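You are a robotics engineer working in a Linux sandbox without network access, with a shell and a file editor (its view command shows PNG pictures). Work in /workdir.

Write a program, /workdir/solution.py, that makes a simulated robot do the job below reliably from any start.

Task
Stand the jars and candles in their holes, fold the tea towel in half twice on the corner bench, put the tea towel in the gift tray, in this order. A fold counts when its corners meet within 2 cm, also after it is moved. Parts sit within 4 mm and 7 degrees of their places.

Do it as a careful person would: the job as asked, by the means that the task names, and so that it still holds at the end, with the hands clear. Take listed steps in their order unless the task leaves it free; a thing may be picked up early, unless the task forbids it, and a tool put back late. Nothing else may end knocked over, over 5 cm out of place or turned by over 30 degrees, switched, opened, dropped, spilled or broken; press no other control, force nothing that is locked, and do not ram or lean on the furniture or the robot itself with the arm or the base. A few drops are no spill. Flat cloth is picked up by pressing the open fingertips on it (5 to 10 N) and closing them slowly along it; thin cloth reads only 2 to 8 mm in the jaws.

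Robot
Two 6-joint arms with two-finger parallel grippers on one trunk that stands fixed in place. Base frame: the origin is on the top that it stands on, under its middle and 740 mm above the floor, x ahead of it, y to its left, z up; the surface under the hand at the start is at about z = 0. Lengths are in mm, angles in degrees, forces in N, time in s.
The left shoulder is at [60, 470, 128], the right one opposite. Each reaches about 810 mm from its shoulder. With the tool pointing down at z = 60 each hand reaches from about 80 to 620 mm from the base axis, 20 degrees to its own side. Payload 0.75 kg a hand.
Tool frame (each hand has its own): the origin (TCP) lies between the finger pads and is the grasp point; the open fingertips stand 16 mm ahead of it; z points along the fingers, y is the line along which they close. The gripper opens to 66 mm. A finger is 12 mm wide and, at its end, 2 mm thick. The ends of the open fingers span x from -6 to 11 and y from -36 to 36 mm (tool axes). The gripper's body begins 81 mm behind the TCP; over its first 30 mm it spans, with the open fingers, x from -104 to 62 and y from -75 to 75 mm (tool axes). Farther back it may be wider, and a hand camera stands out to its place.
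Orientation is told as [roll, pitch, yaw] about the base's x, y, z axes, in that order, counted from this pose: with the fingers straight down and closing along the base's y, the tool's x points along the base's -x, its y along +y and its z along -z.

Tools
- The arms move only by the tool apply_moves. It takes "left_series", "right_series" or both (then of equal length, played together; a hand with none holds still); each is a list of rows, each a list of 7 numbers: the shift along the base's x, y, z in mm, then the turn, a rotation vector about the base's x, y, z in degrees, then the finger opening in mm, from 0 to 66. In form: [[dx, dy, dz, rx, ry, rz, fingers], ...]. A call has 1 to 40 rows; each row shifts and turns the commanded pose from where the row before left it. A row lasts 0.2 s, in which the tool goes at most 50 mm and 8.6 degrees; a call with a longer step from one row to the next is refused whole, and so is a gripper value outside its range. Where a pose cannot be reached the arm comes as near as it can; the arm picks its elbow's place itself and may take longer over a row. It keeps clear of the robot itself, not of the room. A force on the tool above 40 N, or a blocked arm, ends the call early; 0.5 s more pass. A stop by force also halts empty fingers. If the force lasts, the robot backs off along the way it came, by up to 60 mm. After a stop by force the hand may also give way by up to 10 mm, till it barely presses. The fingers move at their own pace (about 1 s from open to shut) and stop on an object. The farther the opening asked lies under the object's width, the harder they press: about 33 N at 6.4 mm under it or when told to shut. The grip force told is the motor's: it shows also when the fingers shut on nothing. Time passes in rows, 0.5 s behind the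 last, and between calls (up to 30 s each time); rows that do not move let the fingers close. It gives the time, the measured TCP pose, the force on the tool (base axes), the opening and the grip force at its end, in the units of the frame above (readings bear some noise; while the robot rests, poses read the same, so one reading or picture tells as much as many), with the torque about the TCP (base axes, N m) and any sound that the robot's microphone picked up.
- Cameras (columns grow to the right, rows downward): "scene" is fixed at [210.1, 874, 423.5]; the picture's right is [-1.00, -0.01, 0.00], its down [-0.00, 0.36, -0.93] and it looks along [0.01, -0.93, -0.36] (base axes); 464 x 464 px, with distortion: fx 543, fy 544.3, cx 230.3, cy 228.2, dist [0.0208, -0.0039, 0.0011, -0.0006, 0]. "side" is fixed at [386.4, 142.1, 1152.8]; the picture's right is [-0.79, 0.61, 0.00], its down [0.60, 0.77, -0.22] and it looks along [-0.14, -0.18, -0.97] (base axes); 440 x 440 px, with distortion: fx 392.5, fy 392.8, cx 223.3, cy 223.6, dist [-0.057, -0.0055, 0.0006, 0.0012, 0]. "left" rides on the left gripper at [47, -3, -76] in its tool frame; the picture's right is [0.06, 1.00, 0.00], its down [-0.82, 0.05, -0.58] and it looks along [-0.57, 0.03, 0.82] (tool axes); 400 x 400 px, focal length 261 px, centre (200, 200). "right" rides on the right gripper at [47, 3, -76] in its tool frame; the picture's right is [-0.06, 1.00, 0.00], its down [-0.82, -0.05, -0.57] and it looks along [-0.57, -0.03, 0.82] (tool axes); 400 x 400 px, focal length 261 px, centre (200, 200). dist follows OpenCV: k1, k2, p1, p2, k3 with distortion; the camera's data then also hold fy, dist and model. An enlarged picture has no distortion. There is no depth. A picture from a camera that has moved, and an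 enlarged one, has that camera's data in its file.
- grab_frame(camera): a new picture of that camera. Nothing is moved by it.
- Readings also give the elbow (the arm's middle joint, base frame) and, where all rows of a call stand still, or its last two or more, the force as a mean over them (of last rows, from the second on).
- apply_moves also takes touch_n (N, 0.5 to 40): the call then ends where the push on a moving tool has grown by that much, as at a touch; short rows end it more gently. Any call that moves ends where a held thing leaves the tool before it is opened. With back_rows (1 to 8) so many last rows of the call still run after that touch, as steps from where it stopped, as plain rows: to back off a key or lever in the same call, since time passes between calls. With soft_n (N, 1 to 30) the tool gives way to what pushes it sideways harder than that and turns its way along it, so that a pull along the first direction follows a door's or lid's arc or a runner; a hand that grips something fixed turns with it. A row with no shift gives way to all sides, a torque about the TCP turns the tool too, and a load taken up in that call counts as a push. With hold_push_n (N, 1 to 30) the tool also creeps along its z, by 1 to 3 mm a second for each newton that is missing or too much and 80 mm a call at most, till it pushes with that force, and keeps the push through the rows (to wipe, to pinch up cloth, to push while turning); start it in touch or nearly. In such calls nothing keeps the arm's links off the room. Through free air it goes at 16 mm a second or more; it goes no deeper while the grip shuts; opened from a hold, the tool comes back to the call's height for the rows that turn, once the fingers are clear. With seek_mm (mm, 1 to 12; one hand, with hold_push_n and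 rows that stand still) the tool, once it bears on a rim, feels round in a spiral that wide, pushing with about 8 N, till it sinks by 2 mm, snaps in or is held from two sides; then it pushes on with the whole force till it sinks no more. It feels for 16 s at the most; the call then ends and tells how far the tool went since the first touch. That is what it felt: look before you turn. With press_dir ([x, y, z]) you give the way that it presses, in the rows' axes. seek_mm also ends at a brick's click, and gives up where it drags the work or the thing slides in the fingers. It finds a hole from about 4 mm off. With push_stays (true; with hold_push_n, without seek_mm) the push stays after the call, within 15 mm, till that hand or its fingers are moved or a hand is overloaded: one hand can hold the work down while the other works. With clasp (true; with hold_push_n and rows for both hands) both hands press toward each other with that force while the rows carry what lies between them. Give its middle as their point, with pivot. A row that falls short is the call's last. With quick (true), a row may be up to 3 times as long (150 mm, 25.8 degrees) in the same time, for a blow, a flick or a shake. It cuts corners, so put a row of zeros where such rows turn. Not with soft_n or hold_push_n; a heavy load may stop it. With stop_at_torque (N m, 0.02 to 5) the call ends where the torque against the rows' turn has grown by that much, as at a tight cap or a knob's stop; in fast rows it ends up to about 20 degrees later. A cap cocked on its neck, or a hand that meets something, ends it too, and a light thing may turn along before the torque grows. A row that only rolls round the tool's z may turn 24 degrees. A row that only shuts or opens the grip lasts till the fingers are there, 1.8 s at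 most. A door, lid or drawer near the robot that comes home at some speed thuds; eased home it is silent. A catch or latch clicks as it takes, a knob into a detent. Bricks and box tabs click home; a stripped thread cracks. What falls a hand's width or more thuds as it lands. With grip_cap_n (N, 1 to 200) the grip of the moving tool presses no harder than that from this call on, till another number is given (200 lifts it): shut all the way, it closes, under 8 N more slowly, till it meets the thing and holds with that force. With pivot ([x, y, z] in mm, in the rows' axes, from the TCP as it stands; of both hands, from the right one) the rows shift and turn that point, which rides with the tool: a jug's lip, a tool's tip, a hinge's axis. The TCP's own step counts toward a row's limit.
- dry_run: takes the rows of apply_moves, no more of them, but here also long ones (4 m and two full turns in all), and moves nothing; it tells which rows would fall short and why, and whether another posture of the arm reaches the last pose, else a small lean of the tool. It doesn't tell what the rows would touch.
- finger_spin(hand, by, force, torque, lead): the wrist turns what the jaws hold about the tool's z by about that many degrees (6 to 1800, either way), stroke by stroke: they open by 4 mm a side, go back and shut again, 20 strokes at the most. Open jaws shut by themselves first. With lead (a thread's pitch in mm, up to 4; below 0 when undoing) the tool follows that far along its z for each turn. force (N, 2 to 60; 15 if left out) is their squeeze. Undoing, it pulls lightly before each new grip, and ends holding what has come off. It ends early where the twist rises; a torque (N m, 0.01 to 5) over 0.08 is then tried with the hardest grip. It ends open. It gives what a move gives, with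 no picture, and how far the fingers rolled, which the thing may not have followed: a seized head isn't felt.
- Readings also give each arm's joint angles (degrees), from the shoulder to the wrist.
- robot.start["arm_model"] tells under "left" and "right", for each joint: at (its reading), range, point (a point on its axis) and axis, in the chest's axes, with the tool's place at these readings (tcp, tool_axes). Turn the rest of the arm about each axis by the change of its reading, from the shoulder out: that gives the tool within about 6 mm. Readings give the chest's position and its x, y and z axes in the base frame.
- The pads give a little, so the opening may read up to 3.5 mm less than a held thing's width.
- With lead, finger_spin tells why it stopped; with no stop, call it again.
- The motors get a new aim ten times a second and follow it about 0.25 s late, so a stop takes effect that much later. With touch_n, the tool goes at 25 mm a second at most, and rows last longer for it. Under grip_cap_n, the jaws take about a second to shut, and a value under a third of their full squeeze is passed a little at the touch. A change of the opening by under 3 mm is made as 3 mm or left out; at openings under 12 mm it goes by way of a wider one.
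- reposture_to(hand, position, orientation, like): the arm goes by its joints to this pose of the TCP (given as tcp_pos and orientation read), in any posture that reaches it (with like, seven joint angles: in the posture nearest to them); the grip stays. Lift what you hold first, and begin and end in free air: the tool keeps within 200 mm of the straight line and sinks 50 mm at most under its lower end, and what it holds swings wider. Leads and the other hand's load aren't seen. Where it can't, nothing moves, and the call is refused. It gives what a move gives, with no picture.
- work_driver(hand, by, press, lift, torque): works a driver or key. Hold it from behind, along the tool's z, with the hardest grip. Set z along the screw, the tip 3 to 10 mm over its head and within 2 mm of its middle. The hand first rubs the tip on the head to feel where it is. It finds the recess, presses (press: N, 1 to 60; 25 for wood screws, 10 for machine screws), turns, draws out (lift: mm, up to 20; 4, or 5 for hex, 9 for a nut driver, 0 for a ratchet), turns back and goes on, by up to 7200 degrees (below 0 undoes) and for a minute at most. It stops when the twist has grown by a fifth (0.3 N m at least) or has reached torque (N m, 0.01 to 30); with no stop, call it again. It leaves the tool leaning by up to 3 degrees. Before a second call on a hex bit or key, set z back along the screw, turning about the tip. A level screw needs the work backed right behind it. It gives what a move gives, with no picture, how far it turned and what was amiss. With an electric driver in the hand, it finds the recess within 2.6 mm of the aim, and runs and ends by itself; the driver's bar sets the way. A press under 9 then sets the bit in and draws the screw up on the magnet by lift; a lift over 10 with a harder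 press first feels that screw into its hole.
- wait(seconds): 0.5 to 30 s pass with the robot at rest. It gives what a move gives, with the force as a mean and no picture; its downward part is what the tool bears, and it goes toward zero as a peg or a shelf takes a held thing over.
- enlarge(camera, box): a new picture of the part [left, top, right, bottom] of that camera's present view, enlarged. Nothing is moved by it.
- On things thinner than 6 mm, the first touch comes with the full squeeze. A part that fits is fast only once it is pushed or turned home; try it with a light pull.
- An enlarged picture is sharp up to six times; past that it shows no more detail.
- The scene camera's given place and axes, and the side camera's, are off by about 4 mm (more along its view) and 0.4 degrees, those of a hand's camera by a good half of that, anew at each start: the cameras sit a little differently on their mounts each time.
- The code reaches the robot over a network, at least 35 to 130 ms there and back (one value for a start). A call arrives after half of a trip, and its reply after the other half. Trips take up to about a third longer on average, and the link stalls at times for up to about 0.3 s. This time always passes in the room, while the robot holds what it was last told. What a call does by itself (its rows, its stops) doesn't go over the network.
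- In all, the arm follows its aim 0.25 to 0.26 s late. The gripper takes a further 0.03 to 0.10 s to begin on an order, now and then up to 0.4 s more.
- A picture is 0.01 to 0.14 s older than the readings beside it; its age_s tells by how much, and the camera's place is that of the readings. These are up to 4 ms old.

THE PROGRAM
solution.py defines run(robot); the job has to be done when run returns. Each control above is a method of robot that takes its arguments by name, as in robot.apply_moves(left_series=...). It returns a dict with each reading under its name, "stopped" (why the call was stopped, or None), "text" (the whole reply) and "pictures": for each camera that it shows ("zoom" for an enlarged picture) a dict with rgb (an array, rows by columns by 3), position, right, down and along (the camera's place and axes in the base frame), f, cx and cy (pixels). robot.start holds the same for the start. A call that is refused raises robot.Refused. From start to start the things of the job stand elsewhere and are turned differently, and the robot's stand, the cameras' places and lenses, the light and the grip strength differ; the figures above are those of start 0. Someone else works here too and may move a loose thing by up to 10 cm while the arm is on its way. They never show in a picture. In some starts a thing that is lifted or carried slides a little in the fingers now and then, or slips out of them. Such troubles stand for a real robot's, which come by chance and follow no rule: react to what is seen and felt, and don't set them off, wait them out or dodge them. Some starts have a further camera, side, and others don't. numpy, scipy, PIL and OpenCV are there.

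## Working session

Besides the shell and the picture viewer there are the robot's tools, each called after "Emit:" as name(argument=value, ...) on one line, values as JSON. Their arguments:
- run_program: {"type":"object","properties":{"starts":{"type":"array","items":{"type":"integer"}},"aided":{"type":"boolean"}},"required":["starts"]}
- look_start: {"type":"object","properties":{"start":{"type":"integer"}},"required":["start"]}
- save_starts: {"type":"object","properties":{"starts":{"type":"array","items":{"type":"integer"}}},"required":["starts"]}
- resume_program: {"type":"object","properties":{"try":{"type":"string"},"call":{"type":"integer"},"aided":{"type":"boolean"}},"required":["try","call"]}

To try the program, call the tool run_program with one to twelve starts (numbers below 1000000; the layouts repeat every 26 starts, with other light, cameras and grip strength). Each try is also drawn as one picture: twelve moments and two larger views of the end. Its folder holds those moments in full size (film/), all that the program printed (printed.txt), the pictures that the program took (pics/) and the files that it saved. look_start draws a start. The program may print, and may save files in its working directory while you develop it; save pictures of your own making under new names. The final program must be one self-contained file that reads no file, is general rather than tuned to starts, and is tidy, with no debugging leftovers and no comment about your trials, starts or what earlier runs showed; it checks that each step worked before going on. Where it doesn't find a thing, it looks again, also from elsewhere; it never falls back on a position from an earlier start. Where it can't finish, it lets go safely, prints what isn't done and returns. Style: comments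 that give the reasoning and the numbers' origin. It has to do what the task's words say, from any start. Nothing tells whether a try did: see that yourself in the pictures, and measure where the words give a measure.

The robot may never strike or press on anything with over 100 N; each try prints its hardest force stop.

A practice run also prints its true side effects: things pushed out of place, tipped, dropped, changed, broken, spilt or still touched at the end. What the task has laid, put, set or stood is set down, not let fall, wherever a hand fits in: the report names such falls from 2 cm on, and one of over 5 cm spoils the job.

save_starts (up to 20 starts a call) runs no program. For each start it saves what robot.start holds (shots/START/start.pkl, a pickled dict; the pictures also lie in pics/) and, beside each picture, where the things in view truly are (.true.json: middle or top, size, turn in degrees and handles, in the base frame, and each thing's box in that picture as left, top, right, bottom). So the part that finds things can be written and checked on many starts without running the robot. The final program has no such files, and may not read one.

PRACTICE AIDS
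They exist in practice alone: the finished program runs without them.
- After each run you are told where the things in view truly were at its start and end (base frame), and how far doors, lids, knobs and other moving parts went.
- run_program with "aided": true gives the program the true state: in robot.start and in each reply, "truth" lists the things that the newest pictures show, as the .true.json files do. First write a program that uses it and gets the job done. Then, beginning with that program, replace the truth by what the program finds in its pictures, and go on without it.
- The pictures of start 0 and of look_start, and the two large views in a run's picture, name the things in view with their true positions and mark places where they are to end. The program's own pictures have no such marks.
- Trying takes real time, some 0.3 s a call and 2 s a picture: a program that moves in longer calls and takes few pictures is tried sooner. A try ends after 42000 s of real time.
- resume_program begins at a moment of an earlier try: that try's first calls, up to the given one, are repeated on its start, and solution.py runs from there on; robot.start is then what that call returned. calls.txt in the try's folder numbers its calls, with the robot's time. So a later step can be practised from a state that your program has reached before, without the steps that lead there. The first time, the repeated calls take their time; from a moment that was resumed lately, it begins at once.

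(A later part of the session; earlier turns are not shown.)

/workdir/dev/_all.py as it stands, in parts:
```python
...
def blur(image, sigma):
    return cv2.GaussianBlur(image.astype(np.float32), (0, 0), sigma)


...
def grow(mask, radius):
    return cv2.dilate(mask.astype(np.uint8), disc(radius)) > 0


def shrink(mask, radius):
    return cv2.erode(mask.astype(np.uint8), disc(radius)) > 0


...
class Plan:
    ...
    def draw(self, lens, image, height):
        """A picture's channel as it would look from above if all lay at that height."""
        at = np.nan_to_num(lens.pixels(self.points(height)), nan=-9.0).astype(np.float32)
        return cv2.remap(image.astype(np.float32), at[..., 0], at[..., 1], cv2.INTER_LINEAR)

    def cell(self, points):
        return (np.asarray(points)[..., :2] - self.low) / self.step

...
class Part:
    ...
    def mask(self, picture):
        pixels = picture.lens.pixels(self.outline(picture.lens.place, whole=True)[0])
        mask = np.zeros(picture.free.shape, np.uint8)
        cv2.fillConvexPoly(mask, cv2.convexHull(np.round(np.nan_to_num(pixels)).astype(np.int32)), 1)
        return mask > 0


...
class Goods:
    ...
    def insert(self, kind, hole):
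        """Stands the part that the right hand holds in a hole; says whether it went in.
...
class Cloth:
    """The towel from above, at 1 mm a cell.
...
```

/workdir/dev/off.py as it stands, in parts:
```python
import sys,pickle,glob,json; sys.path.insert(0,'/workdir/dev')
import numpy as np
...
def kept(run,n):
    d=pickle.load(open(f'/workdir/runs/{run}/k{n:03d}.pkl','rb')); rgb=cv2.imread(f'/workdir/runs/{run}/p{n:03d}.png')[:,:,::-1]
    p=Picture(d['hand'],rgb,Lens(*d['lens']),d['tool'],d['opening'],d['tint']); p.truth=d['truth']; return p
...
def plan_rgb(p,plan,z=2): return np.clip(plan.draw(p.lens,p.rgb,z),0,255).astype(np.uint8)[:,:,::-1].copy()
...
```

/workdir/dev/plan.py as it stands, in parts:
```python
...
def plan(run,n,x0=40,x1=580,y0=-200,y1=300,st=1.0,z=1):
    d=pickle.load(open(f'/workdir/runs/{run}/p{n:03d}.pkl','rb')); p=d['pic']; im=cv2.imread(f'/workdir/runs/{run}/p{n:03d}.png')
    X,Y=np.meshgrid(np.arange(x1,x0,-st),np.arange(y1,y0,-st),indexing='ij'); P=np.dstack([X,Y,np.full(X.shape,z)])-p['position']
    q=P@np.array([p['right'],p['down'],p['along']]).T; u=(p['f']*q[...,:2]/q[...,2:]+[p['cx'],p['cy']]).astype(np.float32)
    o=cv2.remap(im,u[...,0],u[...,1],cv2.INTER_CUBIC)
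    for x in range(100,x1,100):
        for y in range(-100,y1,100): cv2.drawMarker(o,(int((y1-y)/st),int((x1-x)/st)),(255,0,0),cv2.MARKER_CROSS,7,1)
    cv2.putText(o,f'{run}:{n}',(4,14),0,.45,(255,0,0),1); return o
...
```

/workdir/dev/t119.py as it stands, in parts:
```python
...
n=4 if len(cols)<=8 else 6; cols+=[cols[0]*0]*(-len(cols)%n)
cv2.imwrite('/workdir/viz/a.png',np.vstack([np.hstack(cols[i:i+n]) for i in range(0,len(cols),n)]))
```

```bash
cd /workdir; cat src/72_stack_sight.py src/85_fold.py; grep -E "HALF|QUARTER|STOP" runs/162_start97/notes.txt | cut -c1-220
```

```text
# ---------------------------------------------------------------- measuring the folded towel

class Half:
    """The towel folded once: its top layer, counted from the open end, and the outline of both layers.

    A layer that ends short may be hidden, but it makes the outline larger than that of a neat half."""

    def __init__(self, top, cloth):
        def beyond(starts, way):
            return float(np.median([cloth.reach(start, way) for start in starts]))

        def stripe(side):
            rays = top.at(np.arange(20, 60, 5)[:, None], side * np.arange(100, 134, 0.5))
            return [ray[(cloth.at(cloth.red, ray) > 0.5).argmax()] for ray in rays]

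        self.top, self.middle, self.angle = top, top.at(LENGTH / 4, 0), top.angle + 90
        # For each side (the sign of v): the outline's u at the open end and at the crease, and its v at the corner.
        vs = {side: side * np.arange(90, 121, 5) for side in (1, -1)}
        end = {side: 30 - beyond(top.at(30, vs[side]), -top.u) for side in vs}
        self.crease = {side: 160 + beyond(top.at(160, vs[side]), top.u) for side in vs}
        edge = {side: side * (100 + beyond(top.at(np.arange(15, 50, 5), side * 100), side * top.v)) for side in vs}
        self.drift = (edge[1] + edge[-1]) / 2
        # By how much the layers miss each other at the worse corner; the crease's bulge adds 3 mm to the length.
        # An outline that is too short tells only of a ripple or a curl.
        self.miss = np.hypot(edge[1] - edge[-1] - WIDTH, 2 * max(0, *(self.crease[side] - end[side] - LENGTH / 2 - 3 for side in vs)))
        self.neat = len(top.own) >= 8 and self.miss < 22
        # A lower layer that stands out shows as a wider hem. On the far side, the second fold adds to that.
        self.offset = beyond(stripe(1), top.v) - beyond(stripe(-1), -top.v)
        # A curled corner of the crease hides its stripe, and cannot be swept up.
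        stripes = top.at(np.arange(160, 190, 2)[:, None], vec(1, -1) * (WIDTH / 2 - STRIPE_INSET))
        self.true = self.miss < 14 and -10 < self.offset < 5.5 and cloth.at(grow(cloth.red, 3), stripes).mean() > 0.94

    def at(self, along, across):
        """The place so far from the crease and from the near side, midway between the layers."""
        share = along / (LENGTH / 2 - 30)
        return self.top.at(self.crease[-1] + share * (31 - self.crease[-1]), across - WIDTH / 2 + share * self.drift)


class Quarter:
    """The towel folded twice, as the rectangle round its outline; its open end lies to the left of `angle`."""

    def __init__(self, cloth, near_angle):
        middle, size, angle = cv2.minAreaRect(cloth.rim[:, :2].astype(np.float32))
        quarters = round((near_angle - angle) / 90)
        self.cloth, self.middle, self.angle = cloth, vec(middle, 0), angle + 90 * quarters
        self.width, self.length = size[::-1] if quarters % 2 else size
        self.fill = cloth.mask.sum() / (self.width * self.length)
        inward, left = toward(self.angle + 90), toward(self.angle + 180)
        # The middle of the end that has the creases, and the corner where they meet the second fold.
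        self.crease = self.middle - cloth.reach(self.middle, -inward) * inward
        side = self.crease + 15 * inward + cloth.reach(self.crease + 15 * inward, left) * left
        self.corner = side + (25 - cloth.reach(side + 25 * inward - 12 * left, -inward)) * inward
        # Layers that miss each other by 2 cm make the outline 1 cm larger than that of a neat towel.
        misfit = max(abs(self.width - 142), abs(self.length - 202))
        self.edge, self.out, self.uncovered = self.top_edge()
        self.neat = misfit < 14 and self.fill > 0.85
        self.spoilt = misfit > 25 or self.fill < 0.8 or self.uncovered > 20

    def top_edge(self):
        """The top layer's edge 35 mm from its corner, the way out from there, and how far the lower layers stand out."""
        lines = [line for line in self.cloth.stripe_lines() if len(line) > 12]
        if not lines:
            return self.middle, toward(self.angle), 0.0
        out = toward(self.angle) * np.sign((max(lines, key=len).mean(0) - self.middle) @ toward(self.angle))
        # Of two stripes, the top layer's lies nearer to the middle line.
        inner = self.middle + 62 * np.cross(UP, out)
        line = min(lines, key=lambda line: np.linalg.norm(line - inner, axis=1).min())
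        along, nearest = unit(line[-1] - line[0]), line[np.linalg.norm(line - inner, axis=1).argmin()]
        spot = nearest + ((inner - nearest) @ along) * along
        return spot + STRIPE_INSET * out, out, np.median([self.cloth.reach(spot + k * along, out) for k in (-6, 0, 6)]) - STRIPE_INSET


# ---------------------------------------------------------------- folding

# Half the size of the towel after one fold and after two: across the stripes, and along them.
HALF_SIZE, QUARTER_SIZE = vec(WIDTH / 2, LENGTH / 4), vec(WIDTH / 4, LENGTH / 4)


class Flap:
    """The hands' poses for the second fold, which turns the near side of the half over to the far one.

    `place` tells where the cloth lies that is so far along from the crease and across from the near
    edge; `angle` points across; `shifts` tell how far beside that each hand sees it. The fingers are
    rolled toward the cloth that hangs from them."""

    # How far along, and how deep, each hand holds the edge.
    GRIPS = {LEFT: (165, 28), RIGHT: (9, 20)}

    def __init__(self, place, angle, shifts=None):
        self.angle = angle
        self.place = lambda hand, along, across: place(along, across) + (shifts[hand] if shifts else 0)

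    def right(self, along, across, height, roll, lean=25):
        return tipped(RIGHT, self.place(RIGHT, along, across) + height * UP, self.angle, roll, [lean])

    def under(self, along, across, height=4, opening=66, roll=55):
        """The left hand with one finger under the edge."""
        return tipped(LEFT, self.place(LEFT, along, across) + height * UP, self.angle, roll, [25], opening)

    def swung(self, angle, height=None, beyond=0, opening=0, last_roll=-32):
        """Both hands with the edge swung over by that angle. The cloth's bend takes 10 mm off the way."""
        poses = {}
        # The left hand stands up early on the way, or its wrist would pass through the straight posture.
        for hand, first_roll, leans in ((LEFT, 45, (25, 14, 18, 30)), (RIGHT, 10, (25, 28, 32, 35))):
            along, depth = self.GRIPS[hand]
            start, end = self.place(hand, along, depth), self.place(hand, along, WIDTH - depth)
            out, up, _ = toward(angle)
            place = start + (1 - out) / 2 * (end - start) + (beyond - 10 * angle / 180) * toward(self.angle)
            poses[hand] = tipped(hand, place + (height or 10 + 0.4 * up * norm(end - start)) * UP, self.angle,
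                                 np.interp(angle, (0, 90, 180), (first_roll, 0, last_roll)),
                                 np.interp(angle, (0, 30, 75, 180), leans) + np.arange(0, 19, 2), opening)
        return poses

    def raised_edge(self):
        """The right hand holding the edge up, and the left one about to reach under it."""
        return {RIGHT: self.right(17, 24, 33, -15, 30), LEFT: self.under(50, -10)}

    def wiping(self):
        """The open fingers' way off the edge, on which the upper ones smooth it down."""
        return [self.swung(180, height, beyond, 20, roll) for height, beyond, roll in (
            (12, 22, -32), (10, 30, -1), (10, 52, -1), (70, 55, -1))]

    def key_steps(self):
        return [{RIGHT: self.right(9, 2, 2, 5, 15)}, self.raised_edge(), {LEFT: self.under(165, 28, opening=50)},
                *map(self.swung, (15, 30, 45, 90)), self.swung(180, 11), *self.wiping()]


class Folder(Spreader):
    """Folds the flat towel twice."""

    def stretch(self, spots, by):
        """Presses the two hands on these spots and moves them apart by that much, as measured."""
        out = {hand: unit(spots[hand] - spots[OTHER[hand]]) for hand in HANDS}
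        if not self.press_on({hand: [spots[hand], spots[hand] + by / 2 * out[hand]] for hand in HANDS}, 5):
            return
        goals = {hand: self.tip(hand) @ out[hand] + by / 2 for hand in HANDS}
        for _ in range(4):
            left = {hand: max(goals[hand] - self.tip(hand) @ out[hand], 0) for hand in HANDS}
            if sum(left.values()) < 1:
                break
            self.body.shift({hand: left[hand] * out[hand] for hand in HANDS}, rows=3, hold_push_n=5)
        self.lift_off(HANDS)

    def unshear(self, layers):
        """Takes out the shear by which the towel's ends would miss each other; gives its layers, or None.

        The weave keeps a shear even as it hangs. A pull along the shorter diagonal undoes it
        between the fingers; the first 4 mm of the pull spring back. The aim lies 8 mm to the side that
        makes up for the longer way which the outer layer has to go round the second fold."""
        shear = lambda: np.radians(np.mean([layer.shear for layer in layers.values()]))
        first, far = shear(), max(min(layer.own[:, 0].max() for layer in layers.values()) - 15, 212)
        for _ in range(3):
            miss = first * LENGTH + (shear() - first) * (far - 20) + 8
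            if abs(miss) < 6:
                break
            us = {LEFT: 20, RIGHT: far} if miss > 0 else {LEFT: far, RIGHT: 20}
            self.stretch({hand: layers[hand].at(us[hand], 115 * SIDE[hand]) for hand in HANDS}, 4 + 0.85 * abs(miss))
            if not (layers := self.flat_layers(self.look())):
                break
        return layers

    def fold_across(self, layers):
        """The first fold: hangs the towel from its middle line and lays it down away from the robot; gives its middle.

        The far half, with the kink left from spreading, comes to lie below."""
        edges = {hand: layers[hand].at(LENGTH / 2 + 1, SIDE[hand] * WIDTH / 2) for hand in HANDS}
        ways = lambda: {hand: self.edge_grips(edges[hand], -SIDE[hand] * layers[hand].v) for hand in HANDS}
        above = {hand: lifted(path[0], 90) for hand, path in self.site.best_ways(ways(), PINCH)[0].items()}
        shifts = self.sight(above, layers, edges)
        edges = {hand: edges[hand] + shifts[hand] for hand in HANDS}
        if not (poses := self.take_up(ways(), again=0)):
            raise Slip
        ridge, across = (edges[LEFT] + edges[RIGHT]) / 2, unit(edges[LEFT] - edges[RIGHT])
        spans = {hand: (0, (place + axes @ TIP - ridge) @ across + SIDE[hand]) for hand, (place, axes) in poses.items()}
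        start = (ridge - self.lane_middle) @ toward(self.lane_angle)
        pose = lambda place, roll=0: self.facing_poses(place, self.lane_angle, spans, roll)
        # The hems meet the bench at a height of 182, on a gentle slope, so that even curled corners trail
        # and do not tuck under. The fingers end tipped toward the cloth, so that the ridge is laid flat too.
        laying = lambda middle: [pose(middle + along * toward(self.lane_angle) + height * UP, roll) for along, height, roll in (
            (-190, 215, 0), (-188, 192, 0), (-140, 177, 0), (-95, 158, 0), (-62, 137, 0), (-30, 108, 0),
            (15, 62, 0), (50, 30, -20), (80, 14, -45), (103, 36, -45))]
        middles = [self.in_lane(along, across) for along in range(-45, 46, 10) for across in range(-24, 25, 6)]
        costs = self.site.crowding(middles, self.lane_angle + 90, HALF_SIZE + [6, 10]) + [
            0.01 * norm(middle - self.in_lane(-10, 0)) for middle in middles]
        middle = cheapest(middles, costs, lambda middle: self.site.lack(laying(middle)[:1] + laying(middle)[-3:], 24))
        steps = laying(middle)
        self.carry([pose(self.in_lane(start, 0, 150)), pose(self.in_lane(start, 0, 215)), steps[0]], speed=110, rest=4)
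        self.carry(steps[1:-1], speed=100)
        self.body.fingers(HANDS, [24])
        self.carry([steps[-1], pose(middle + 103 * toward(self.lane_angle) + 100 * UP, -10)], speed=100)
        return middle

    def measure_half(self, middle, angle):
        """The half that should lie there, with its open end to the left of `angle`."""
        picture = self.look_over(LEFT, rectangle(middle, angle, HALF_SIZE + 20, 3))
        cloth = Cloth([picture], 4.0)
        top = top_layer(cloth, toward(angle - 90))
        return top and Half(top, cloth)

    def measure_quarter(self, middle, angle, hand=LEFT, height=6.0):
        """The folded towel that should lie there, with its open end to the left of `angle`."""
        picture = self.look_over(hand, rectangle(middle, angle, QUARTER_SIZE + 30, 3))
        cloth = Cloth([picture], height)
        return Quarter(cloth, angle) if cloth.mask.any() else None

    def slide_to(self, half, start, goal, handles):
        """Presses both hands on the folded towel and draws it from one pose to another."""
        way = self.site.way_for(half, start, goal, handles)
        # The fingers part a little as they go, which keeps the cloth between them taut.
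        return self.drag({hand: [middle + turn_z(angle) @ (handle + 5 * i / len(way) * unit(handle)) + 3 * UP
                                 for i, (middle, angle) in enumerate(way)] for hand, handle in handles.items()},
                         vec([wrap(angle - start[1]) for _, angle in way]))

    def flap_lack(self, middle, angle):
        """How far the hands fall short of making the second fold on a half that lies so."""
        def place(along, across):
            return middle + turn_z(angle) @ vec(vec(across, along) - HALF_SIZE, 0)

        return self.site.lack(Flap(place, angle).key_steps(), 40)

    def turn_half(self, half):
        """Turns the half so that a stripe faces the robot, at a place where the hands can fold it; gives it, or None."""
        poses = [(vec(x, y, 0), angle) for x in range(270, 371, 10) for y in range(-20, 221, 10) for angle in range(-30, 31, 5)]
        costs = [self.site.crowding(middle, angle, HALF_SIZE + [0, 15]) + 0.03 * abs(angle - 5) + 0.01 * norm(middle - [315, 60, 0])
                 for middle, angle in poses]
        goal = cheapest(poses, costs, lambda pose: max(self.flap_lack(pose[0], pose[1] + off) for off in (-6, 6)))
        # At these corners the fingers pull most of the cloth after them, and push little ahead.
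        handles = {hand: SIDE[hand] * vec(100, 62, 0) for hand in HANDS}
        for _ in range(3):
            start = half.middle, half.angle
            half = self.measure_half(*(goal if self.slide_to(HALF_SIZE, start, goal, handles) else start))
            if not half or self.flap_lack(half.middle, half.angle) < 4:
                return half
        return None

    def fold_once(self, strict):
        """Spreads the towel and folds it in half; gives the half, or None. If `strict`, it has to leave a margin."""
        layers = self.unshear(self.spread())
        half = layers and self.measure_half(self.fold_across(layers), self.lane_angle + 90)
        return None if half and strict and not half.true else half

    def close_toward(self, hands, openings, way, push):
        """Narrows the jaws step by step, so that the finger on that side stays where it is; gives why it stopped, or None."""
        rows = [vec(way * (before - after) / 2, 0, 0, 0, after).tolist() for before, after in zip(openings, openings[1:])]
        return self.body.apply({hand: rows for hand in hands}, hold_push_n=push)

    def sweep(self, poses, opening, inward):
        """Grips an edge: one finger stays on the cloth while the other sweeps in along the bench."""
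        self.touch_down(poses, opening, 6)
        if self.close_toward(poses, [*range(opening, 11, -4), 0], inward, 6):
            self.body.fingers(poses, [0, 0])
        if self.empty(poses):
            raise Slip

    def fold_over(self, half, roll):
        """The second fold: takes the near edge at both ends and turns it over.

        The right hand sweeps the edge up at the crease, where the layers are one. That opens
        the way for a finger of the left hand, which runs along under both layers to the corner."""
        body, top = self.body, half.top
        layers = dict.fromkeys(HANDS, top)
        shifts = self.sight(Flap(half.at, half.angle).swung(90, 90), layers,
                            {hand: half.at(along, depth) for hand, (along, depth) in Flap.GRIPS.items()})
        flap = Flap(half.at, half.angle, shifts)
        self.sweep({RIGHT: flap.right(9, 2, 2, roll, 15)}, 40, top.v)
        poses = flap.raised_edge()
        self.carry([{RIGHT: poses[RIGHT]}], speed=80)
        # Wide open, the upper finger comes down well above the raised edge and beyond it.
        body.travel({LEFT: flap.under(100, -20, 50)}, opening=66, height=100)
        self.come_down({LEFT: poses[LEFT]})
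        self.carry([{LEFT: flap.under(50, 30)}], speed=60)
        self.carry([{LEFT: flap.under(110, 30), RIGHT: flap.right(9, 20, 20, 10)}], speed=60, rest=0)
        self.carry([{LEFT: flap.under(165, 28)}], speed=60)
        for opening, roll in ((53, 55), (40, 53), (30, 50), (20, 47), (12, 45), (0, 45)):
            self.carry([{LEFT: flap.under(165, 28, 5, opening, roll)}], opening=opening, rest=0)
        body.fingers([LEFT], [0, 0])
        if self.empty(HANDS):
            raise Slip
        self.carry([flap.swung(angle) for angle in range(15, 91, 15)], speed=100, rest=2)
        views = self.views()
        near_side = [flap.place(LEFT, *spot) for spot in product(range(90, 190, 4), range(0, 80, 4))]
        if views[LEFT].at(views[LEFT].ink, np.array(near_side)).mean() > 0.03:
            # The lower layer has stayed behind, so the upper one is laid back on it.
            self.carry([flap.swung(60), flap.swung(30), flap.swung(0, 8)], speed=100)
            self.carry([flap.swung(0, 8, 0, 24)], opening=24)
            self.carry([flap.swung(0, 8, -40, 24), flap.swung(0, 70, -45, 24)], speed=50)
            raise Slip
        # Lifting the edge drags the far side by up to 25 mm, so the landing is aimed anew.
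        far_side = {hand: half.at(along, WIDTH - depth) for hand, (along, depth) in Flap.GRIPS.items()}
        seen = self.shifts_seen(views, layers, far_side, 30)
        flap = Flap(half.at, half.angle, {hand: shifts[hand] if seen[hand] is None else seen[hand] for hand in HANDS})
        self.carry([flap.swung(angle) for angle in range(105, 151, 15)], speed=100, rest=0)
        self.carry([flap.swung(165), flap.swung(180, 11)], speed=60)
        self.carry([flap.swung(180, 11, 0, 20)], opening=20)
        self.carry(flap.wiping(), speed=50)

    def draw_top_over(self, quarter, hand, height, roll):
        """Pins the uncovered lower layers with one fingertip, while the other draws the top layer toward it."""
        # The top layer turns about the middle of its crease, so this part of it moves 15 degrees toward that end.
        way, opening = turn_z(-15) @ quarter.out, int(min(quarter.uncovered + 20, 38))
        pin = quarter.edge + min(quarter.uncovered - 4, 20) * quarter.out + (height - 3) * UP
        ways = [(abs(lean), [tipped(hand, pin - (opening / 2 + 1) * way, heading(-way), roll, [lean], side=side)])
                for lean in range(-10, 41, 10) for side in (1, -1)]
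        place, axes = self.site.best_ways({hand: ways}, 14)[0][hand][0]
        self.body.travel({hand: (place + 70 * UP, axes)}, opening=66, height=140)
        if (shift := self.view(hand, height).shift_from(quarter.cloth, quarter.edge)) is not None:
            self.touch_down({hand: (place + shift, axes)}, opening, 6)
            self.close_toward([hand], [*range(opening, 16, -4), 13], way, 6)
            self.lift_off([hand])

    def square_up(self, middle, angle, hand=LEFT, height=6.0):
        """Draws the top layer of the folded towel there over the others, if it ends short; gives the towel, or None."""
        # Both fingertips bear at a roll of some 4 degrees; the hand's true roll is searched for around that.
        for roll in (4, 3, 5.5, 1.5, 7, None):
            quarter = self.measure_quarter(middle, angle, hand, height)
            if roll is None or not (quarter and 11 < quarter.uncovered < 50):
                return quarter
            self.draw_top_over(quarter, hand, height, roll)
            middle = quarter.middle

    def fold_again(self, half):
        """Makes the second fold, as long as there is a neat half to make it on; gives the result, or None."""
        # Two layers call for a roll of 5 degrees in the sweep, but the hand's true roll is only known to 3 or 4.
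        for roll in (5, 8, 3, 10):
            if half and half.neat and self.flap_lack(half.middle, half.angle) >= 4:
                half = self.turn_half(half)
            if not (half and half.neat):
                break
            try:
                self.fold_over(half, roll)
                return self.square_up(half.at(LENGTH / 4, 3 * WIDTH / 4), half.angle)
            except Slip:
                self.set_down()
                half = self.measure_half(half.middle, half.angle)
        return None
#397 t703 HALF [113] Half(301,-3,0)a-0 n9 miss9 off-3.0 c198/198 (203,131,1) (202,133,6) (205,-143,2) (207,-144,1) gaps [5, 2, 275, 276, 274, 277]
#405 t737 HALF [114] Half(369,12,0)a-88 n9 miss66 off-4.2 c195/198 (501,115,1) (502,115,5) (227,103,2) (226,100,1) gaps [4, 3, 275, 275, 274, 276]
#474 t902 HALF [133] Half(301,-1,0)a-1 n9 miss10 off-5.0 c196/195 (204,132,1) (203,134,3) (203,-137,2) (205,-141,1) gaps [3, 4, 273, 271, 269, 275]
#482 t936 HALF [134] Half(368,13,0)a-88 n9 miss12 off-6.0 c195/195 (499,117,1) (501,117,3) (226,99,2) (223,97,1) gaps [2, 3, 276, 275, 273, 278]
#514 t994 QUARTER [139] ('(429,43,0)', -3, 141, 235, 0.84) unc5 (501,123,1) (503,122,3) (500,119,4) (497,120,7) gaps [3, 4, 7, 4, 5, 7]
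#670 t1384 HALF [188] Half(300,-1,0)a-1 n9 miss11 off-6.0 c199/194 (204,129,1) (202,135,4) (202,-138,5) (205,-144,1) gaps [7, 7, 273, 273, 267, 279]
#678 t1418 HALF [189] Half(371,15,0)a-88 n9 miss14 off-6.5 c198/195 (499,116,1) (505,119,5) (231,104,6) (225,101,1) gaps [7, 8, 274, 274, 268, 280]
#710 t1476 QUARTER [194] ('(440,21,0)', 1, 143, 202, 0.95) unc2 (505,119,1) (511,122,2) (509,119,4) (505,120,6) gaps [6, 4, 5, 4, 5, 7]
#718 t1505 QUARTER [195] ('(441,2,0)', -73, 141, 207, 0.95) unc1 (550,-34,1) (553,-40,2) (552,-39,4) (552,-35,5) gaps [6, 4, 4, 2, 6, 5]
#751 t1568 QUARTER [198] ('(335,-302,0)', 85, 141, 210, 0.93) unc13 (419,-376,7) (425,-378,9) (419,-379,10) (432,-363,12) gaps [6, 20, 19, 6, 4, 16]
#761 t1587 QUARTER [200] ('(334,-304,0)', 83, 139, 202, 0.94) unc1 (419,-380,7) (422,-382,9) (417,-384,9) (425,-378,10) gaps [4, 10, 7, 5, 4, 5]
#765 t1598 STOP stopped in row 12 (right hand): the force on the tool passed its limit at 40 N (the readin
#772 t1608 QUARTER [203] ('(340,-185,0)', 84, 139, 204, 0.95) unc5 (426,-262,7) (429,-263,9) (424,-265,9) (432,-259,10) gaps [3, 10, 7, 5, 4, 5]
```

```bash
cd /workdir; cat > dev/t121.py <<'EOF'
# t121.py run/start:n,... : picture + mask overlay
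import sys; sys.path.insert(0,'/workdir/dev')
from off import *
rows=[]
for a in sys.argv[1:]:
    r,ns=a.split(':'); r=r.replace('/','_start')
    for n in ns.split(','):
        p=kept(r,int(n)); c=Cloth([p],5.0); im=plan_rgb(p,c.plan,5)
        cv2.drawContours(im,cv2.findContours(c.mask.astype(np.uint8),0,1)[0],-1,(255,0,255),1)
        w=cv2.cvtColor(np.clip(c.whiteness*200,0,255).astype(np.uint8),8)
        x,y=map(int,c.plan.cell(c.middle)); cut=lambda i:cv2.getRectSubPix(i,(400,400),(x,y))
        rows.append(np.hstack([cv2.resize(cv2.imread(f'/workdir/runs/{r}/p{int(n):03d}.png'),(400,400)),cut(im),cut(w)]))
cv2.imwrite('/workdir/viz/a.png',np.vstack(rows))
EOF
python3 dev/t121.py 162/97:114,139
```

```text
(no output)
```

View /workdir/viz/a.png

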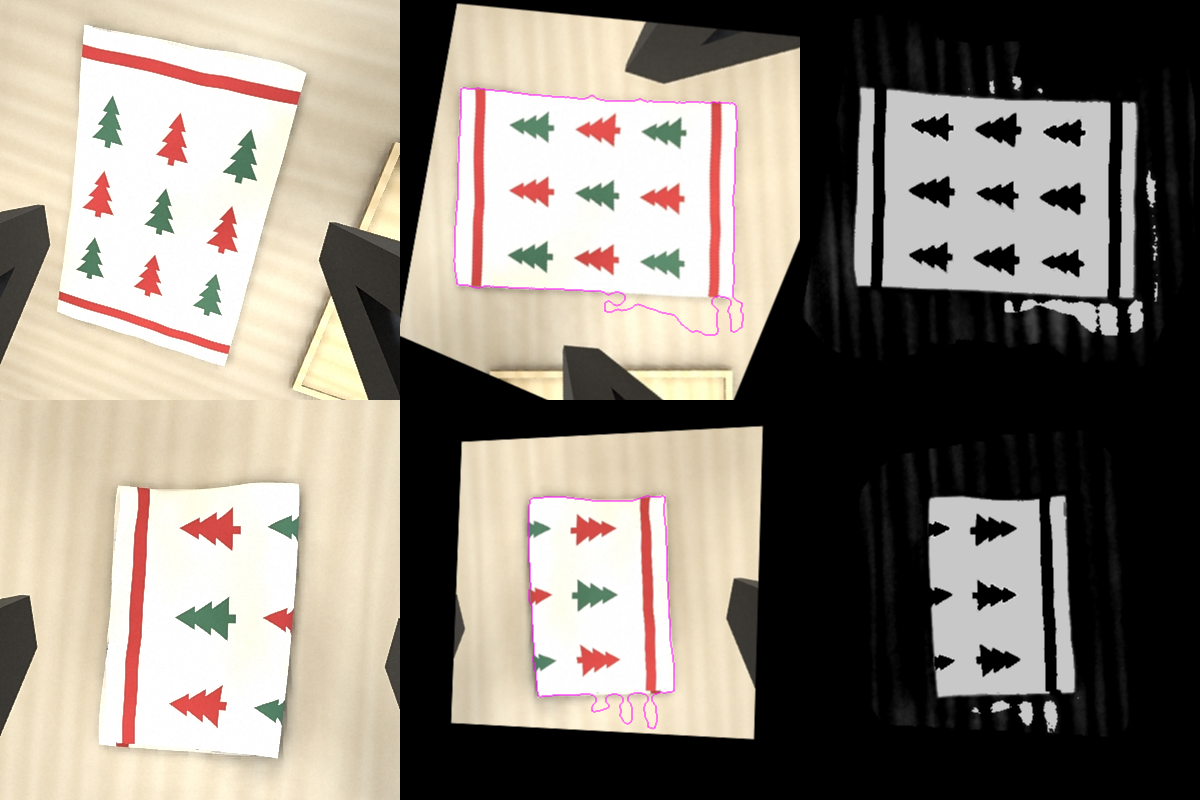

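```bash
cd /workdir; cat src/30_picture.py
```

```text
# ---------------------------------------------------------------- pictures

def blur(image, sigma):
    return cv2.GaussianBlur(image.astype(np.float32), (0, 0), sigma)


def sample(image, pixels, outside=0.0):
    """The image's values at the (column, row) pairs in `pixels`."""
    shape = pixels.shape[:-1]
    flat = np.nan_to_num(pixels.reshape(-1, 2), nan=-9.0)
    return ndimage.map_coordinates(image, flat.T[::-1], order=1, cval=outside, output=float).reshape(shape)


def disc(radius):
    return cv2.getStructuringElement(cv2.MORPH_ELLIPSE, (2 * int(radius) + 1,) * 2)


def grow(mask, radius):
    return cv2.dilate(mask.astype(np.uint8), disc(radius)) > 0


def shrink(mask, radius):
    return cv2.erode(mask.astype(np.uint8), disc(radius)) > 0


def pieces(mask, least):
    """The mask's connected pieces of at least that many cells, largest first."""
    count, labels, stats, _ = cv2.connectedComponentsWithStats(mask.astype(np.uint8), connectivity=8)
    return [labels == i for i in sorted(range(1, count), key=lambda i: -stats[i, 4]) if stats[i, 4] >= least]


def distance_to(mask):
    return cv2.distanceTransform((~mask).astype(np.uint8), cv2.DIST_L2, 5)


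class Lens:
    """A pinhole camera; the columns of `axes` are its right, down and along."""

    def __init__(self, place, axes, focal, centre):
        self.place, self.axes, self.focal, self.centre = place, axes, focal, centre

    def moved(self, change):
        """This camera turned about itself by change[:3] and shifted by change[3:]."""
        return Lens(self.place + change[3:], turn(change[:3]) @ self.axes, self.focal, self.centre)

    def pixels(self, points):
        seen = (points - self.place) @ self.axes
        depth = np.where(seen[..., 2:] > 1, seen[..., 2:], np.nan)
        return self.focal * seen[..., :2] / depth + self.centre

    def rays(self, pixels):
        flat = (np.asarray(pixels, float) - self.centre) / self.focal
        return np.concatenate([flat, np.ones_like(flat[..., :1])], -1) @ self.axes.T

    def on_level(self, pixels, height):
        """Where the pixels' rays meet the level plane at that height."""
        rays = self.rays(pixels)
        return self.place + rays * (height - self.place[2]) / np.minimum(rays[..., 2:], -1e-6)


class Plan:
    """A level grid over part of the bench: x runs along its columns, y along its rows."""

    def __init__(self, low, high, step):
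        self.low, self.step = vec(low[:2]), step
        self.xy = np.dstack(np.meshgrid(np.arange(low[0], high[0], step), np.arange(low[1], high[1], step)))
        self.shape = self.xy.shape[:2]

    def points(self, height):
        return np.dstack([self.xy, np.full(self.shape, float(height))])

    def draw(self, lens, image, height):
        """A picture's channel as it would look from above if all lay at that height."""
        at = np.nan_to_num(lens.pixels(self.points(height)), nan=-9.0).astype(np.float32)
        return cv2.remap(image.astype(np.float32), at[..., 0], at[..., 1], cv2.INTER_LINEAR)

    def cell(self, points):
        return (np.asarray(points)[..., :2] - self.low) / self.step

    def place(self, cells):
        return np.asarray(cells) * self.step + self.low


# One finger's outline as the hand camera sees it, in tool axes, with the jaws shut; measured
# in pictures: its flank, its end and its inner edge. The hull encloses all of it that shows.
FINGER_OUTLINE = np.array([[11.7, 4.0, 4.0], [8.8, 0.2, 16.0], [-1.4, 0.2, 16.0], [-9.0, 2.4, -4.0]])
FINGER_HULL = np.array([[10, -0.5, 17], [-2.5, -0.5, 17], [10, 3, 17], [-33, 7, -62], [22, 4, -30],
                        [23, 25, -30], [-33, 36, -62]], float)


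class Picture:
    """A hand camera's picture with its true pose and its colours told apart.

    Colours are logarithms of channel ratios, counted from the bench's own tint, so that they
    depend neither on shade nor on the camera's colour cast. Measured this way, `warmth` (red to
    blue) is -0.1 on the towel's white, 0 on the bench, 0.2 on the board and 0.7 on the tray;
    `yellow` (green to blue, less red to green) is 0 on all these, 0.5 on wax, over 0.7 on
    lids and below -0.5 on red."""

    def __init__(self, hand, rgb, lens, tool, opening, tint=None):
        self.hand, self.lens, self.tool = hand, lens, tool
        self.rgb = rgb.astype(np.float32)
        self.free = ~self.fingers(opening)
        log = np.log(blur(self.rgb, 0.9) + 3)
        ratios = np.dstack([log[..., 0] - log[..., 1], log[..., 1] - log[..., 2]])
        self.tint = self.bench_tint(ratios) if tint is None else tint
        red, green = np.moveaxis(ratios - self.tint, -1, 0).astype(np.float32)
        self.warmth, self.yellow, self.redness = red + green, green - red, red
        self.light = blur(self.rgb[..., :2].mean(2), 0.6)

    def fingers(self, opening):
        place, axes = self.tool
        mask = np.zeros(self.rgb.shape[:2], np.uint8)
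        for side in (1, -1):
            corners = (FINGER_HULL + [0, opening / 2, 0]) * [1, side, 1]
            pixels = self.lens.pixels(corners @ axes.T + place)
            cv2.fillConvexPoly(mask, cv2.convexHull(np.round(pixels).astype(np.int32)), 1)
        return mask > 0

    def bench_tint(self, ratios):
        """The commonest pale, warm tint among the pixels that fall on the bench."""
        rows, columns = np.indices(self.free.shape)
        spots = self.lens.on_level(np.dstack([columns, rows]), 0)
        use = self.free & (self.rgb.min(2) > 45) & (abs(spots[..., 0] - 280) < 300) & (abs(spots[..., 1]) < 560)
        counts, reds, greens = np.histogram2d(*ratios[use].T, bins=110, range=[[-0.2, 0.24], [-0.1, 0.34]])
        peak = np.unravel_index(blur(counts, 4).argmax(), counts.shape)
        return vec(reds[peak[0]], greens[peak[1]]) + 0.002

    @property
    def wood(self):
        return self.free & (self.warmth > 0.38) & (abs(self.yellow - 0.04) < 0.2) & (self.light > 12)

    @property
    def bench(self):
        return self.free & (abs(self.warmth - 0.02) < 0.07) & (abs(self.yellow) < 0.1) & (self.light > 35)

    @property
    def gold(self):
        # A lid's highlight runs over the red channel's range, and so looks less warm than it is.
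        warm = (self.redness > -0.12) & (self.warmth > 0.5) | (self.rgb[..., 0] > 240)
        return (self.free | (self.light > 30)) & (self.yellow > 0.28) & warm

    @property
    def jam(self):
        return self.free & (self.yellow < -0.3) & (self.redness > 0.35)

    @property
    def goldness(self):
        """Linear in the pixel's mix, like `woodiness`: 0 on bench and wood, above 0 on wax and lids."""
        red, green, blue = np.moveaxis(blur(self.rgb, 0.6), -1, 0)
        excess = green - np.sqrt(red * blue) * np.exp((self.tint[1] - self.tint[0]) / 2)
        return np.clip(excess, 0, 25) * ((self.redness > -0.2) | (red > 240))

    @property
    def woodiness(self):
        """Linear in the pixel's mix, so that it places edges truly: 0 on the bench, however shaded."""
        return blur(self.rgb[..., 0] - self.rgb[..., 2] * np.exp(self.tint.sum()), 0.6)


def find_edges(image, pixels, normals, span, floor):
    """Along each normal, the offset within `span` pixels where the image rises most steeply."""
    offsets = np.arange(-span, span + 0.01, 0.25)
    line = pixels[:, None] + offsets[:, None] * normals[:, None]
    rise = (sample(image, line + 0.8 * normals[:, None], np.nan)
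            - sample(image, line - 0.8 * normals[:, None], np.nan))
    best = np.nan_to_num(rise, nan=-1e9).argmax(1)
    steepest = rise[np.arange(len(best)), best]
    return offsets[best], (steepest > floor) & (best > 0) & (best < len(offsets) - 1) & ~np.isnan(rise).any(1)


def fit_edges(outline, measure, start, spread, spans):
    """Fits a model's parameters so that its outline lies on the picture's edges.

    outline(x) gives the outline's pixels and those of points just beside them, along the
    outline and across it; measure(pixels, normals, span) gives offsets and their validity;
    `spread` is how far each parameter may be expected from `start`.
    Gives the parameters, their information matrix and which points lie on an edge."""
    x = vec(start)
    for span in spans:
        pixels, along, across = outline(x)
        normals = (along - pixels)[:, ::-1] * [1, -1]
        normals /= np.linalg.norm(normals, axis=1, keepdims=True) + 1e-9
        normals *= np.sign(((across - pixels) * normals).sum(1))[:, None]
        offsets, valid = measure(pixels, normals, span)
        edges = (pixels + offsets[:, None] * normals)[valid]

        def misfit(x):
            return np.nan_to_num(((outline(x)[0][valid] - edges) * normals[valid]).sum(1))

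        scale = max(0.5, span / 5)
        for _ in range(4):
            error = misfit(x)
            slopes = np.array([misfit(x + d) - error for d in np.diag(np.full(len(x), 1e-2))]).T / 1e-2
            weighted = slopes.T / (scale ** 2 + error ** 2)
            information = weighted @ slopes
            prior = np.diag(1 / vec(spread) ** 2)
            x = x - np.linalg.solve(information + prior, weighted @ error + prior @ (x - start))
    valid[valid] = abs(misfit(x)) < 1.0
    return x, information, valid


def camera_offset(picture):
    """How far the camera sits from its told place on the hand (tool axes), from the open fingers."""
    place, axes = picture.tool
    points, along, across = [], [], []
    for side in (1, -1):
        corners = (FINGER_OUTLINE + [0, 33, 0]) * [1, side, 1]
        for a, b, outward in zip(corners, corners[1:], ([0, 0, 1], [0, -side, 0], [0, -side, 0])):
            for share in np.linspace(0.15, 0.85, 12):
                points.append(a + share * (b - a))
                along.append(unit(b - a))
                across.append(outward)
    points, along, across = (np.array(v) @ axes.T for v in (points, along, across))
    points = points + place

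    def outline(offset):
        lens = picture.lens.moved(vec(0, 0, 0, axes @ offset))
        return lens.pixels(points), lens.pixels(points + along), lens.pixels(points + across)

    # The fingers are dark and without colour: all else is brighter in at least one channel.
    bright = np.minimum(blur(picture.rgb.max(2), 0.6), 130)
    offset, _, on_edge = fit_edges(outline, lambda *at: find_edges(bright, *at, floor=8),
                                   np.zeros(3), [3, 3, 3], (16, 10, 5, 3))
    return offset, on_edge.mean()
```

```bash
cd /workdir; cat > dev/t122.py <<'EOF'
import sys,re,os; sys.path.insert(0,'/workdir/dev')
from off import *
for d in sorted(glob.glob('/workdir/runs/1[1-9]*_start*')):
    if not os.path.exists(d+'/notes.txt'): continue
    ns=[int(m.group(1)) for l in open(d+'/notes.txt') if (m:=re.search(r'(?:HALF|QUARTER) \[(\d+)\]',l))]
    out=[]
    for n in ns:
        im=cv2.imread(f'{d}/p{n:03d}.png')
        if im is None: continue
        f=(im.max(2)>250).mean()
        if f>0.1: out.append((n,round(float(f),2)))
    if out: print(d.split('/')[-1],out)
EOF
python3 dev/t122.py
```

```text
114_start10 [(42, 0.18)]
114_start11 [(36, 0.12)]
114_start13 [(44, 0.14), (49, 0.16)]
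114_start3 [(43, 0.13)]
114_start4 [(47, 0.12)]
114_start5 [(52, 0.12)]
114_start8 [(36, 0.27), (37, 0.12), (41, 0.19)]
116_start13 [(40, 0.17), (51, 0.13)]
116_start19 [(45, 0.18)]
116_start2 [(37, 0.28), (38, 0.17), (43, 0.16)]
116_start9 [(38, 0.12), (39, 0.16), (45, 0.15)]
128_start24 [(58, 0.1)]
128_start3 [(57, 0.13), (58, 0.16)]
128_start5 [(47, 0.17)]
134_start52 [(104, 0.15), (106, 0.1)]
134_start53 [(116, 0.2), (118, 0.17), (124, 0.22)]
134_start56 [(117, 0.12), (118, 0.21), (195, 0.18), (207, 0.11)]
134_start58 [(116, 0.17)]
134_start67 [(130, 0.19)]
134_start69 [(109, 0.27), (115, 0.12), (116, 0.22), (118, 0.14), (120, 0.19), (197, 0.15)]
146_start52 [(98, 0.22), (107, 0.19)]
146_start62 [(108, 0.24), (109, 0.14), (110, 0.15), (111, 0.18), (116, 0.2), (117, 0.2)]
146_start72 [(115, 0.37), (156, 0.15), (157, 0.3), (158, 0.26), (163, 0.2), (164, 0.22)]
148_start81 [(145, 0.13), (148, 0.13)]
148_start82 [(113, 0.17), (126, 0.13)]
148_start85 [(113, 0.2)]
154_start90 [(113, 0.16), (119, 0.21), (120, 0.18), (126, 0.14)]
154_start91 [(119, 0.24), (120, 0.17), (125, 0.23), (126, 0.19)]
154_start92 [(136, 0.21)]
154_start93 [(136, 0.19)]
154_start94 [(116, 0.16), (117, 0.15), (122, 0.23), (123, 0.19), (126, 0.11)]
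154_start95 [(123, 0.19)]
154_start96 [(143, 0.19)]
162_start100 [(100, 0.13), (120, 0.14)]
162_start103 [(129, 0.13), (135, 0.22), (140, 0.24)]
162_start104 [(105, 0.16)]
162_start105 [(106, 0.18), (107, 0.21), (113, 0.16)]
162_start109 [(116, 0.12), (117, 0.22), (123, 0.18), (126, 0.21), (128, 0.11), (131, 0.19)]
162_start97 [(113, 0.29), (114, 0.39), (133, 0.37), (134, 0.33), (139, 0.27), (188, 0.28), (189, 0.33), (194, 0.26), (195, 0.23)]
162_start99 [(115, 0.11)]
```

```bash
cd /workdir; cat > dev/t123.py <<'EOF'
import sys; sys.path.insert(0,'/workdir/dev')
from off import *
rows=[]
for r,n in (('162_start97',114),('162_start97',139),('162_start97',133),('146_start72',115),('146_start72',157),('116_start2',37),('134_start69',109),('154_start91',119)):
    p=kept(r,n); c=Cloth([p],5.0); im=c.plan.draw(p.lens,blur(p.rgb,0.5),5)
    inner=shrink(c.mask,14)&~grow(c.ink,4); outer=grow(c.mask,30)&~grow(grow(shrink(c.mask,14),14),8)&c.seen
    q=lambda m:np.percentile(im[m][:,2],(1,10,50,90,99)).round()
    print(r,n,'towel',np.median(im[inner],0).round(),q(inner),'bench',np.median(im[outer],0).round(),q(outer),'tint',p.tint,'tint blue at 255: %.0f'%(255*np.exp(-p.tint.sum())))
    x,y=map(int,c.plan.cell(c.middle)); cut=lambda i:cv2.getRectSubPix(i,(360,300),(x,y))
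    rows.append(np.hstack([cut(np.clip((im[...,2]-150)*2.4,0,255).astype(np.uint8)),cut(np.clip(100-1000*c.plan.draw(p.lens,p.warmth,5),0,255).astype(np.uint8))]))
cv2.imwrite('/workdir/viz/a.png',np.hstack([np.vstack(rows[:4]),np.vstack(rows[4:])]))
EOF
python3 dev/t123.py
```

```text
162_start97 114 towel [255. 255. 255.] [208. 250. 255. 255. 255.] bench [243. 228. 198.] [169. 181. 198. 210. 222.] tint [0.05 0.12] tint blue at 255: 214
162_start97 139 towel [255. 255. 253.] [238. 243. 253. 255. 255.] bench [235. 220. 191.] [167. 175. 191. 207. 217.] tint [0.05 0.12] tint blue at 255: 214
162_start97 133 towel [255. 255. 254.] [231. 239. 254. 255. 255.] bench [229. 215. 189.] [155. 169. 189. 211. 217.] tint [0.05 0.12] tint blue at 255: 214
146_start72 115 towel [255. 255. 254.] [228. 240. 254. 255. 255.] bench [227. 212. 187.] [138. 165. 187. 210. 219.] tint [0.06 0.12] tint blue at 255: 213
146_start72 157 towel [255. 255. 253.] [220. 234. 253. 255. 255.] bench [225. 209. 184.] [153. 164. 184. 197. 206.] tint [0.06 0.12] tint blue at 255: 213
116_start2 37 towel [255. 240. 213.] [192. 197. 213. 226. 243.] bench [212. 183. 155.] [136. 142. 155. 166. 172.] tint [0.15 0.17] tint blue at 255: 185
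134_start69 109 towel [255. 254. 243.] [211. 221. 243. 255. 255.] bench [211. 198. 176.] [139. 155. 176. 199. 209.] tint [0.06 0.11] tint blue at 255: 216
154_start91 119 towel [254. 253. 239.] [201. 215. 239. 248. 250.] bench [212. 195. 169.] [141. 148. 169. 187. 194.] tint [0.08 0.14] tint blue at 255: 204
```

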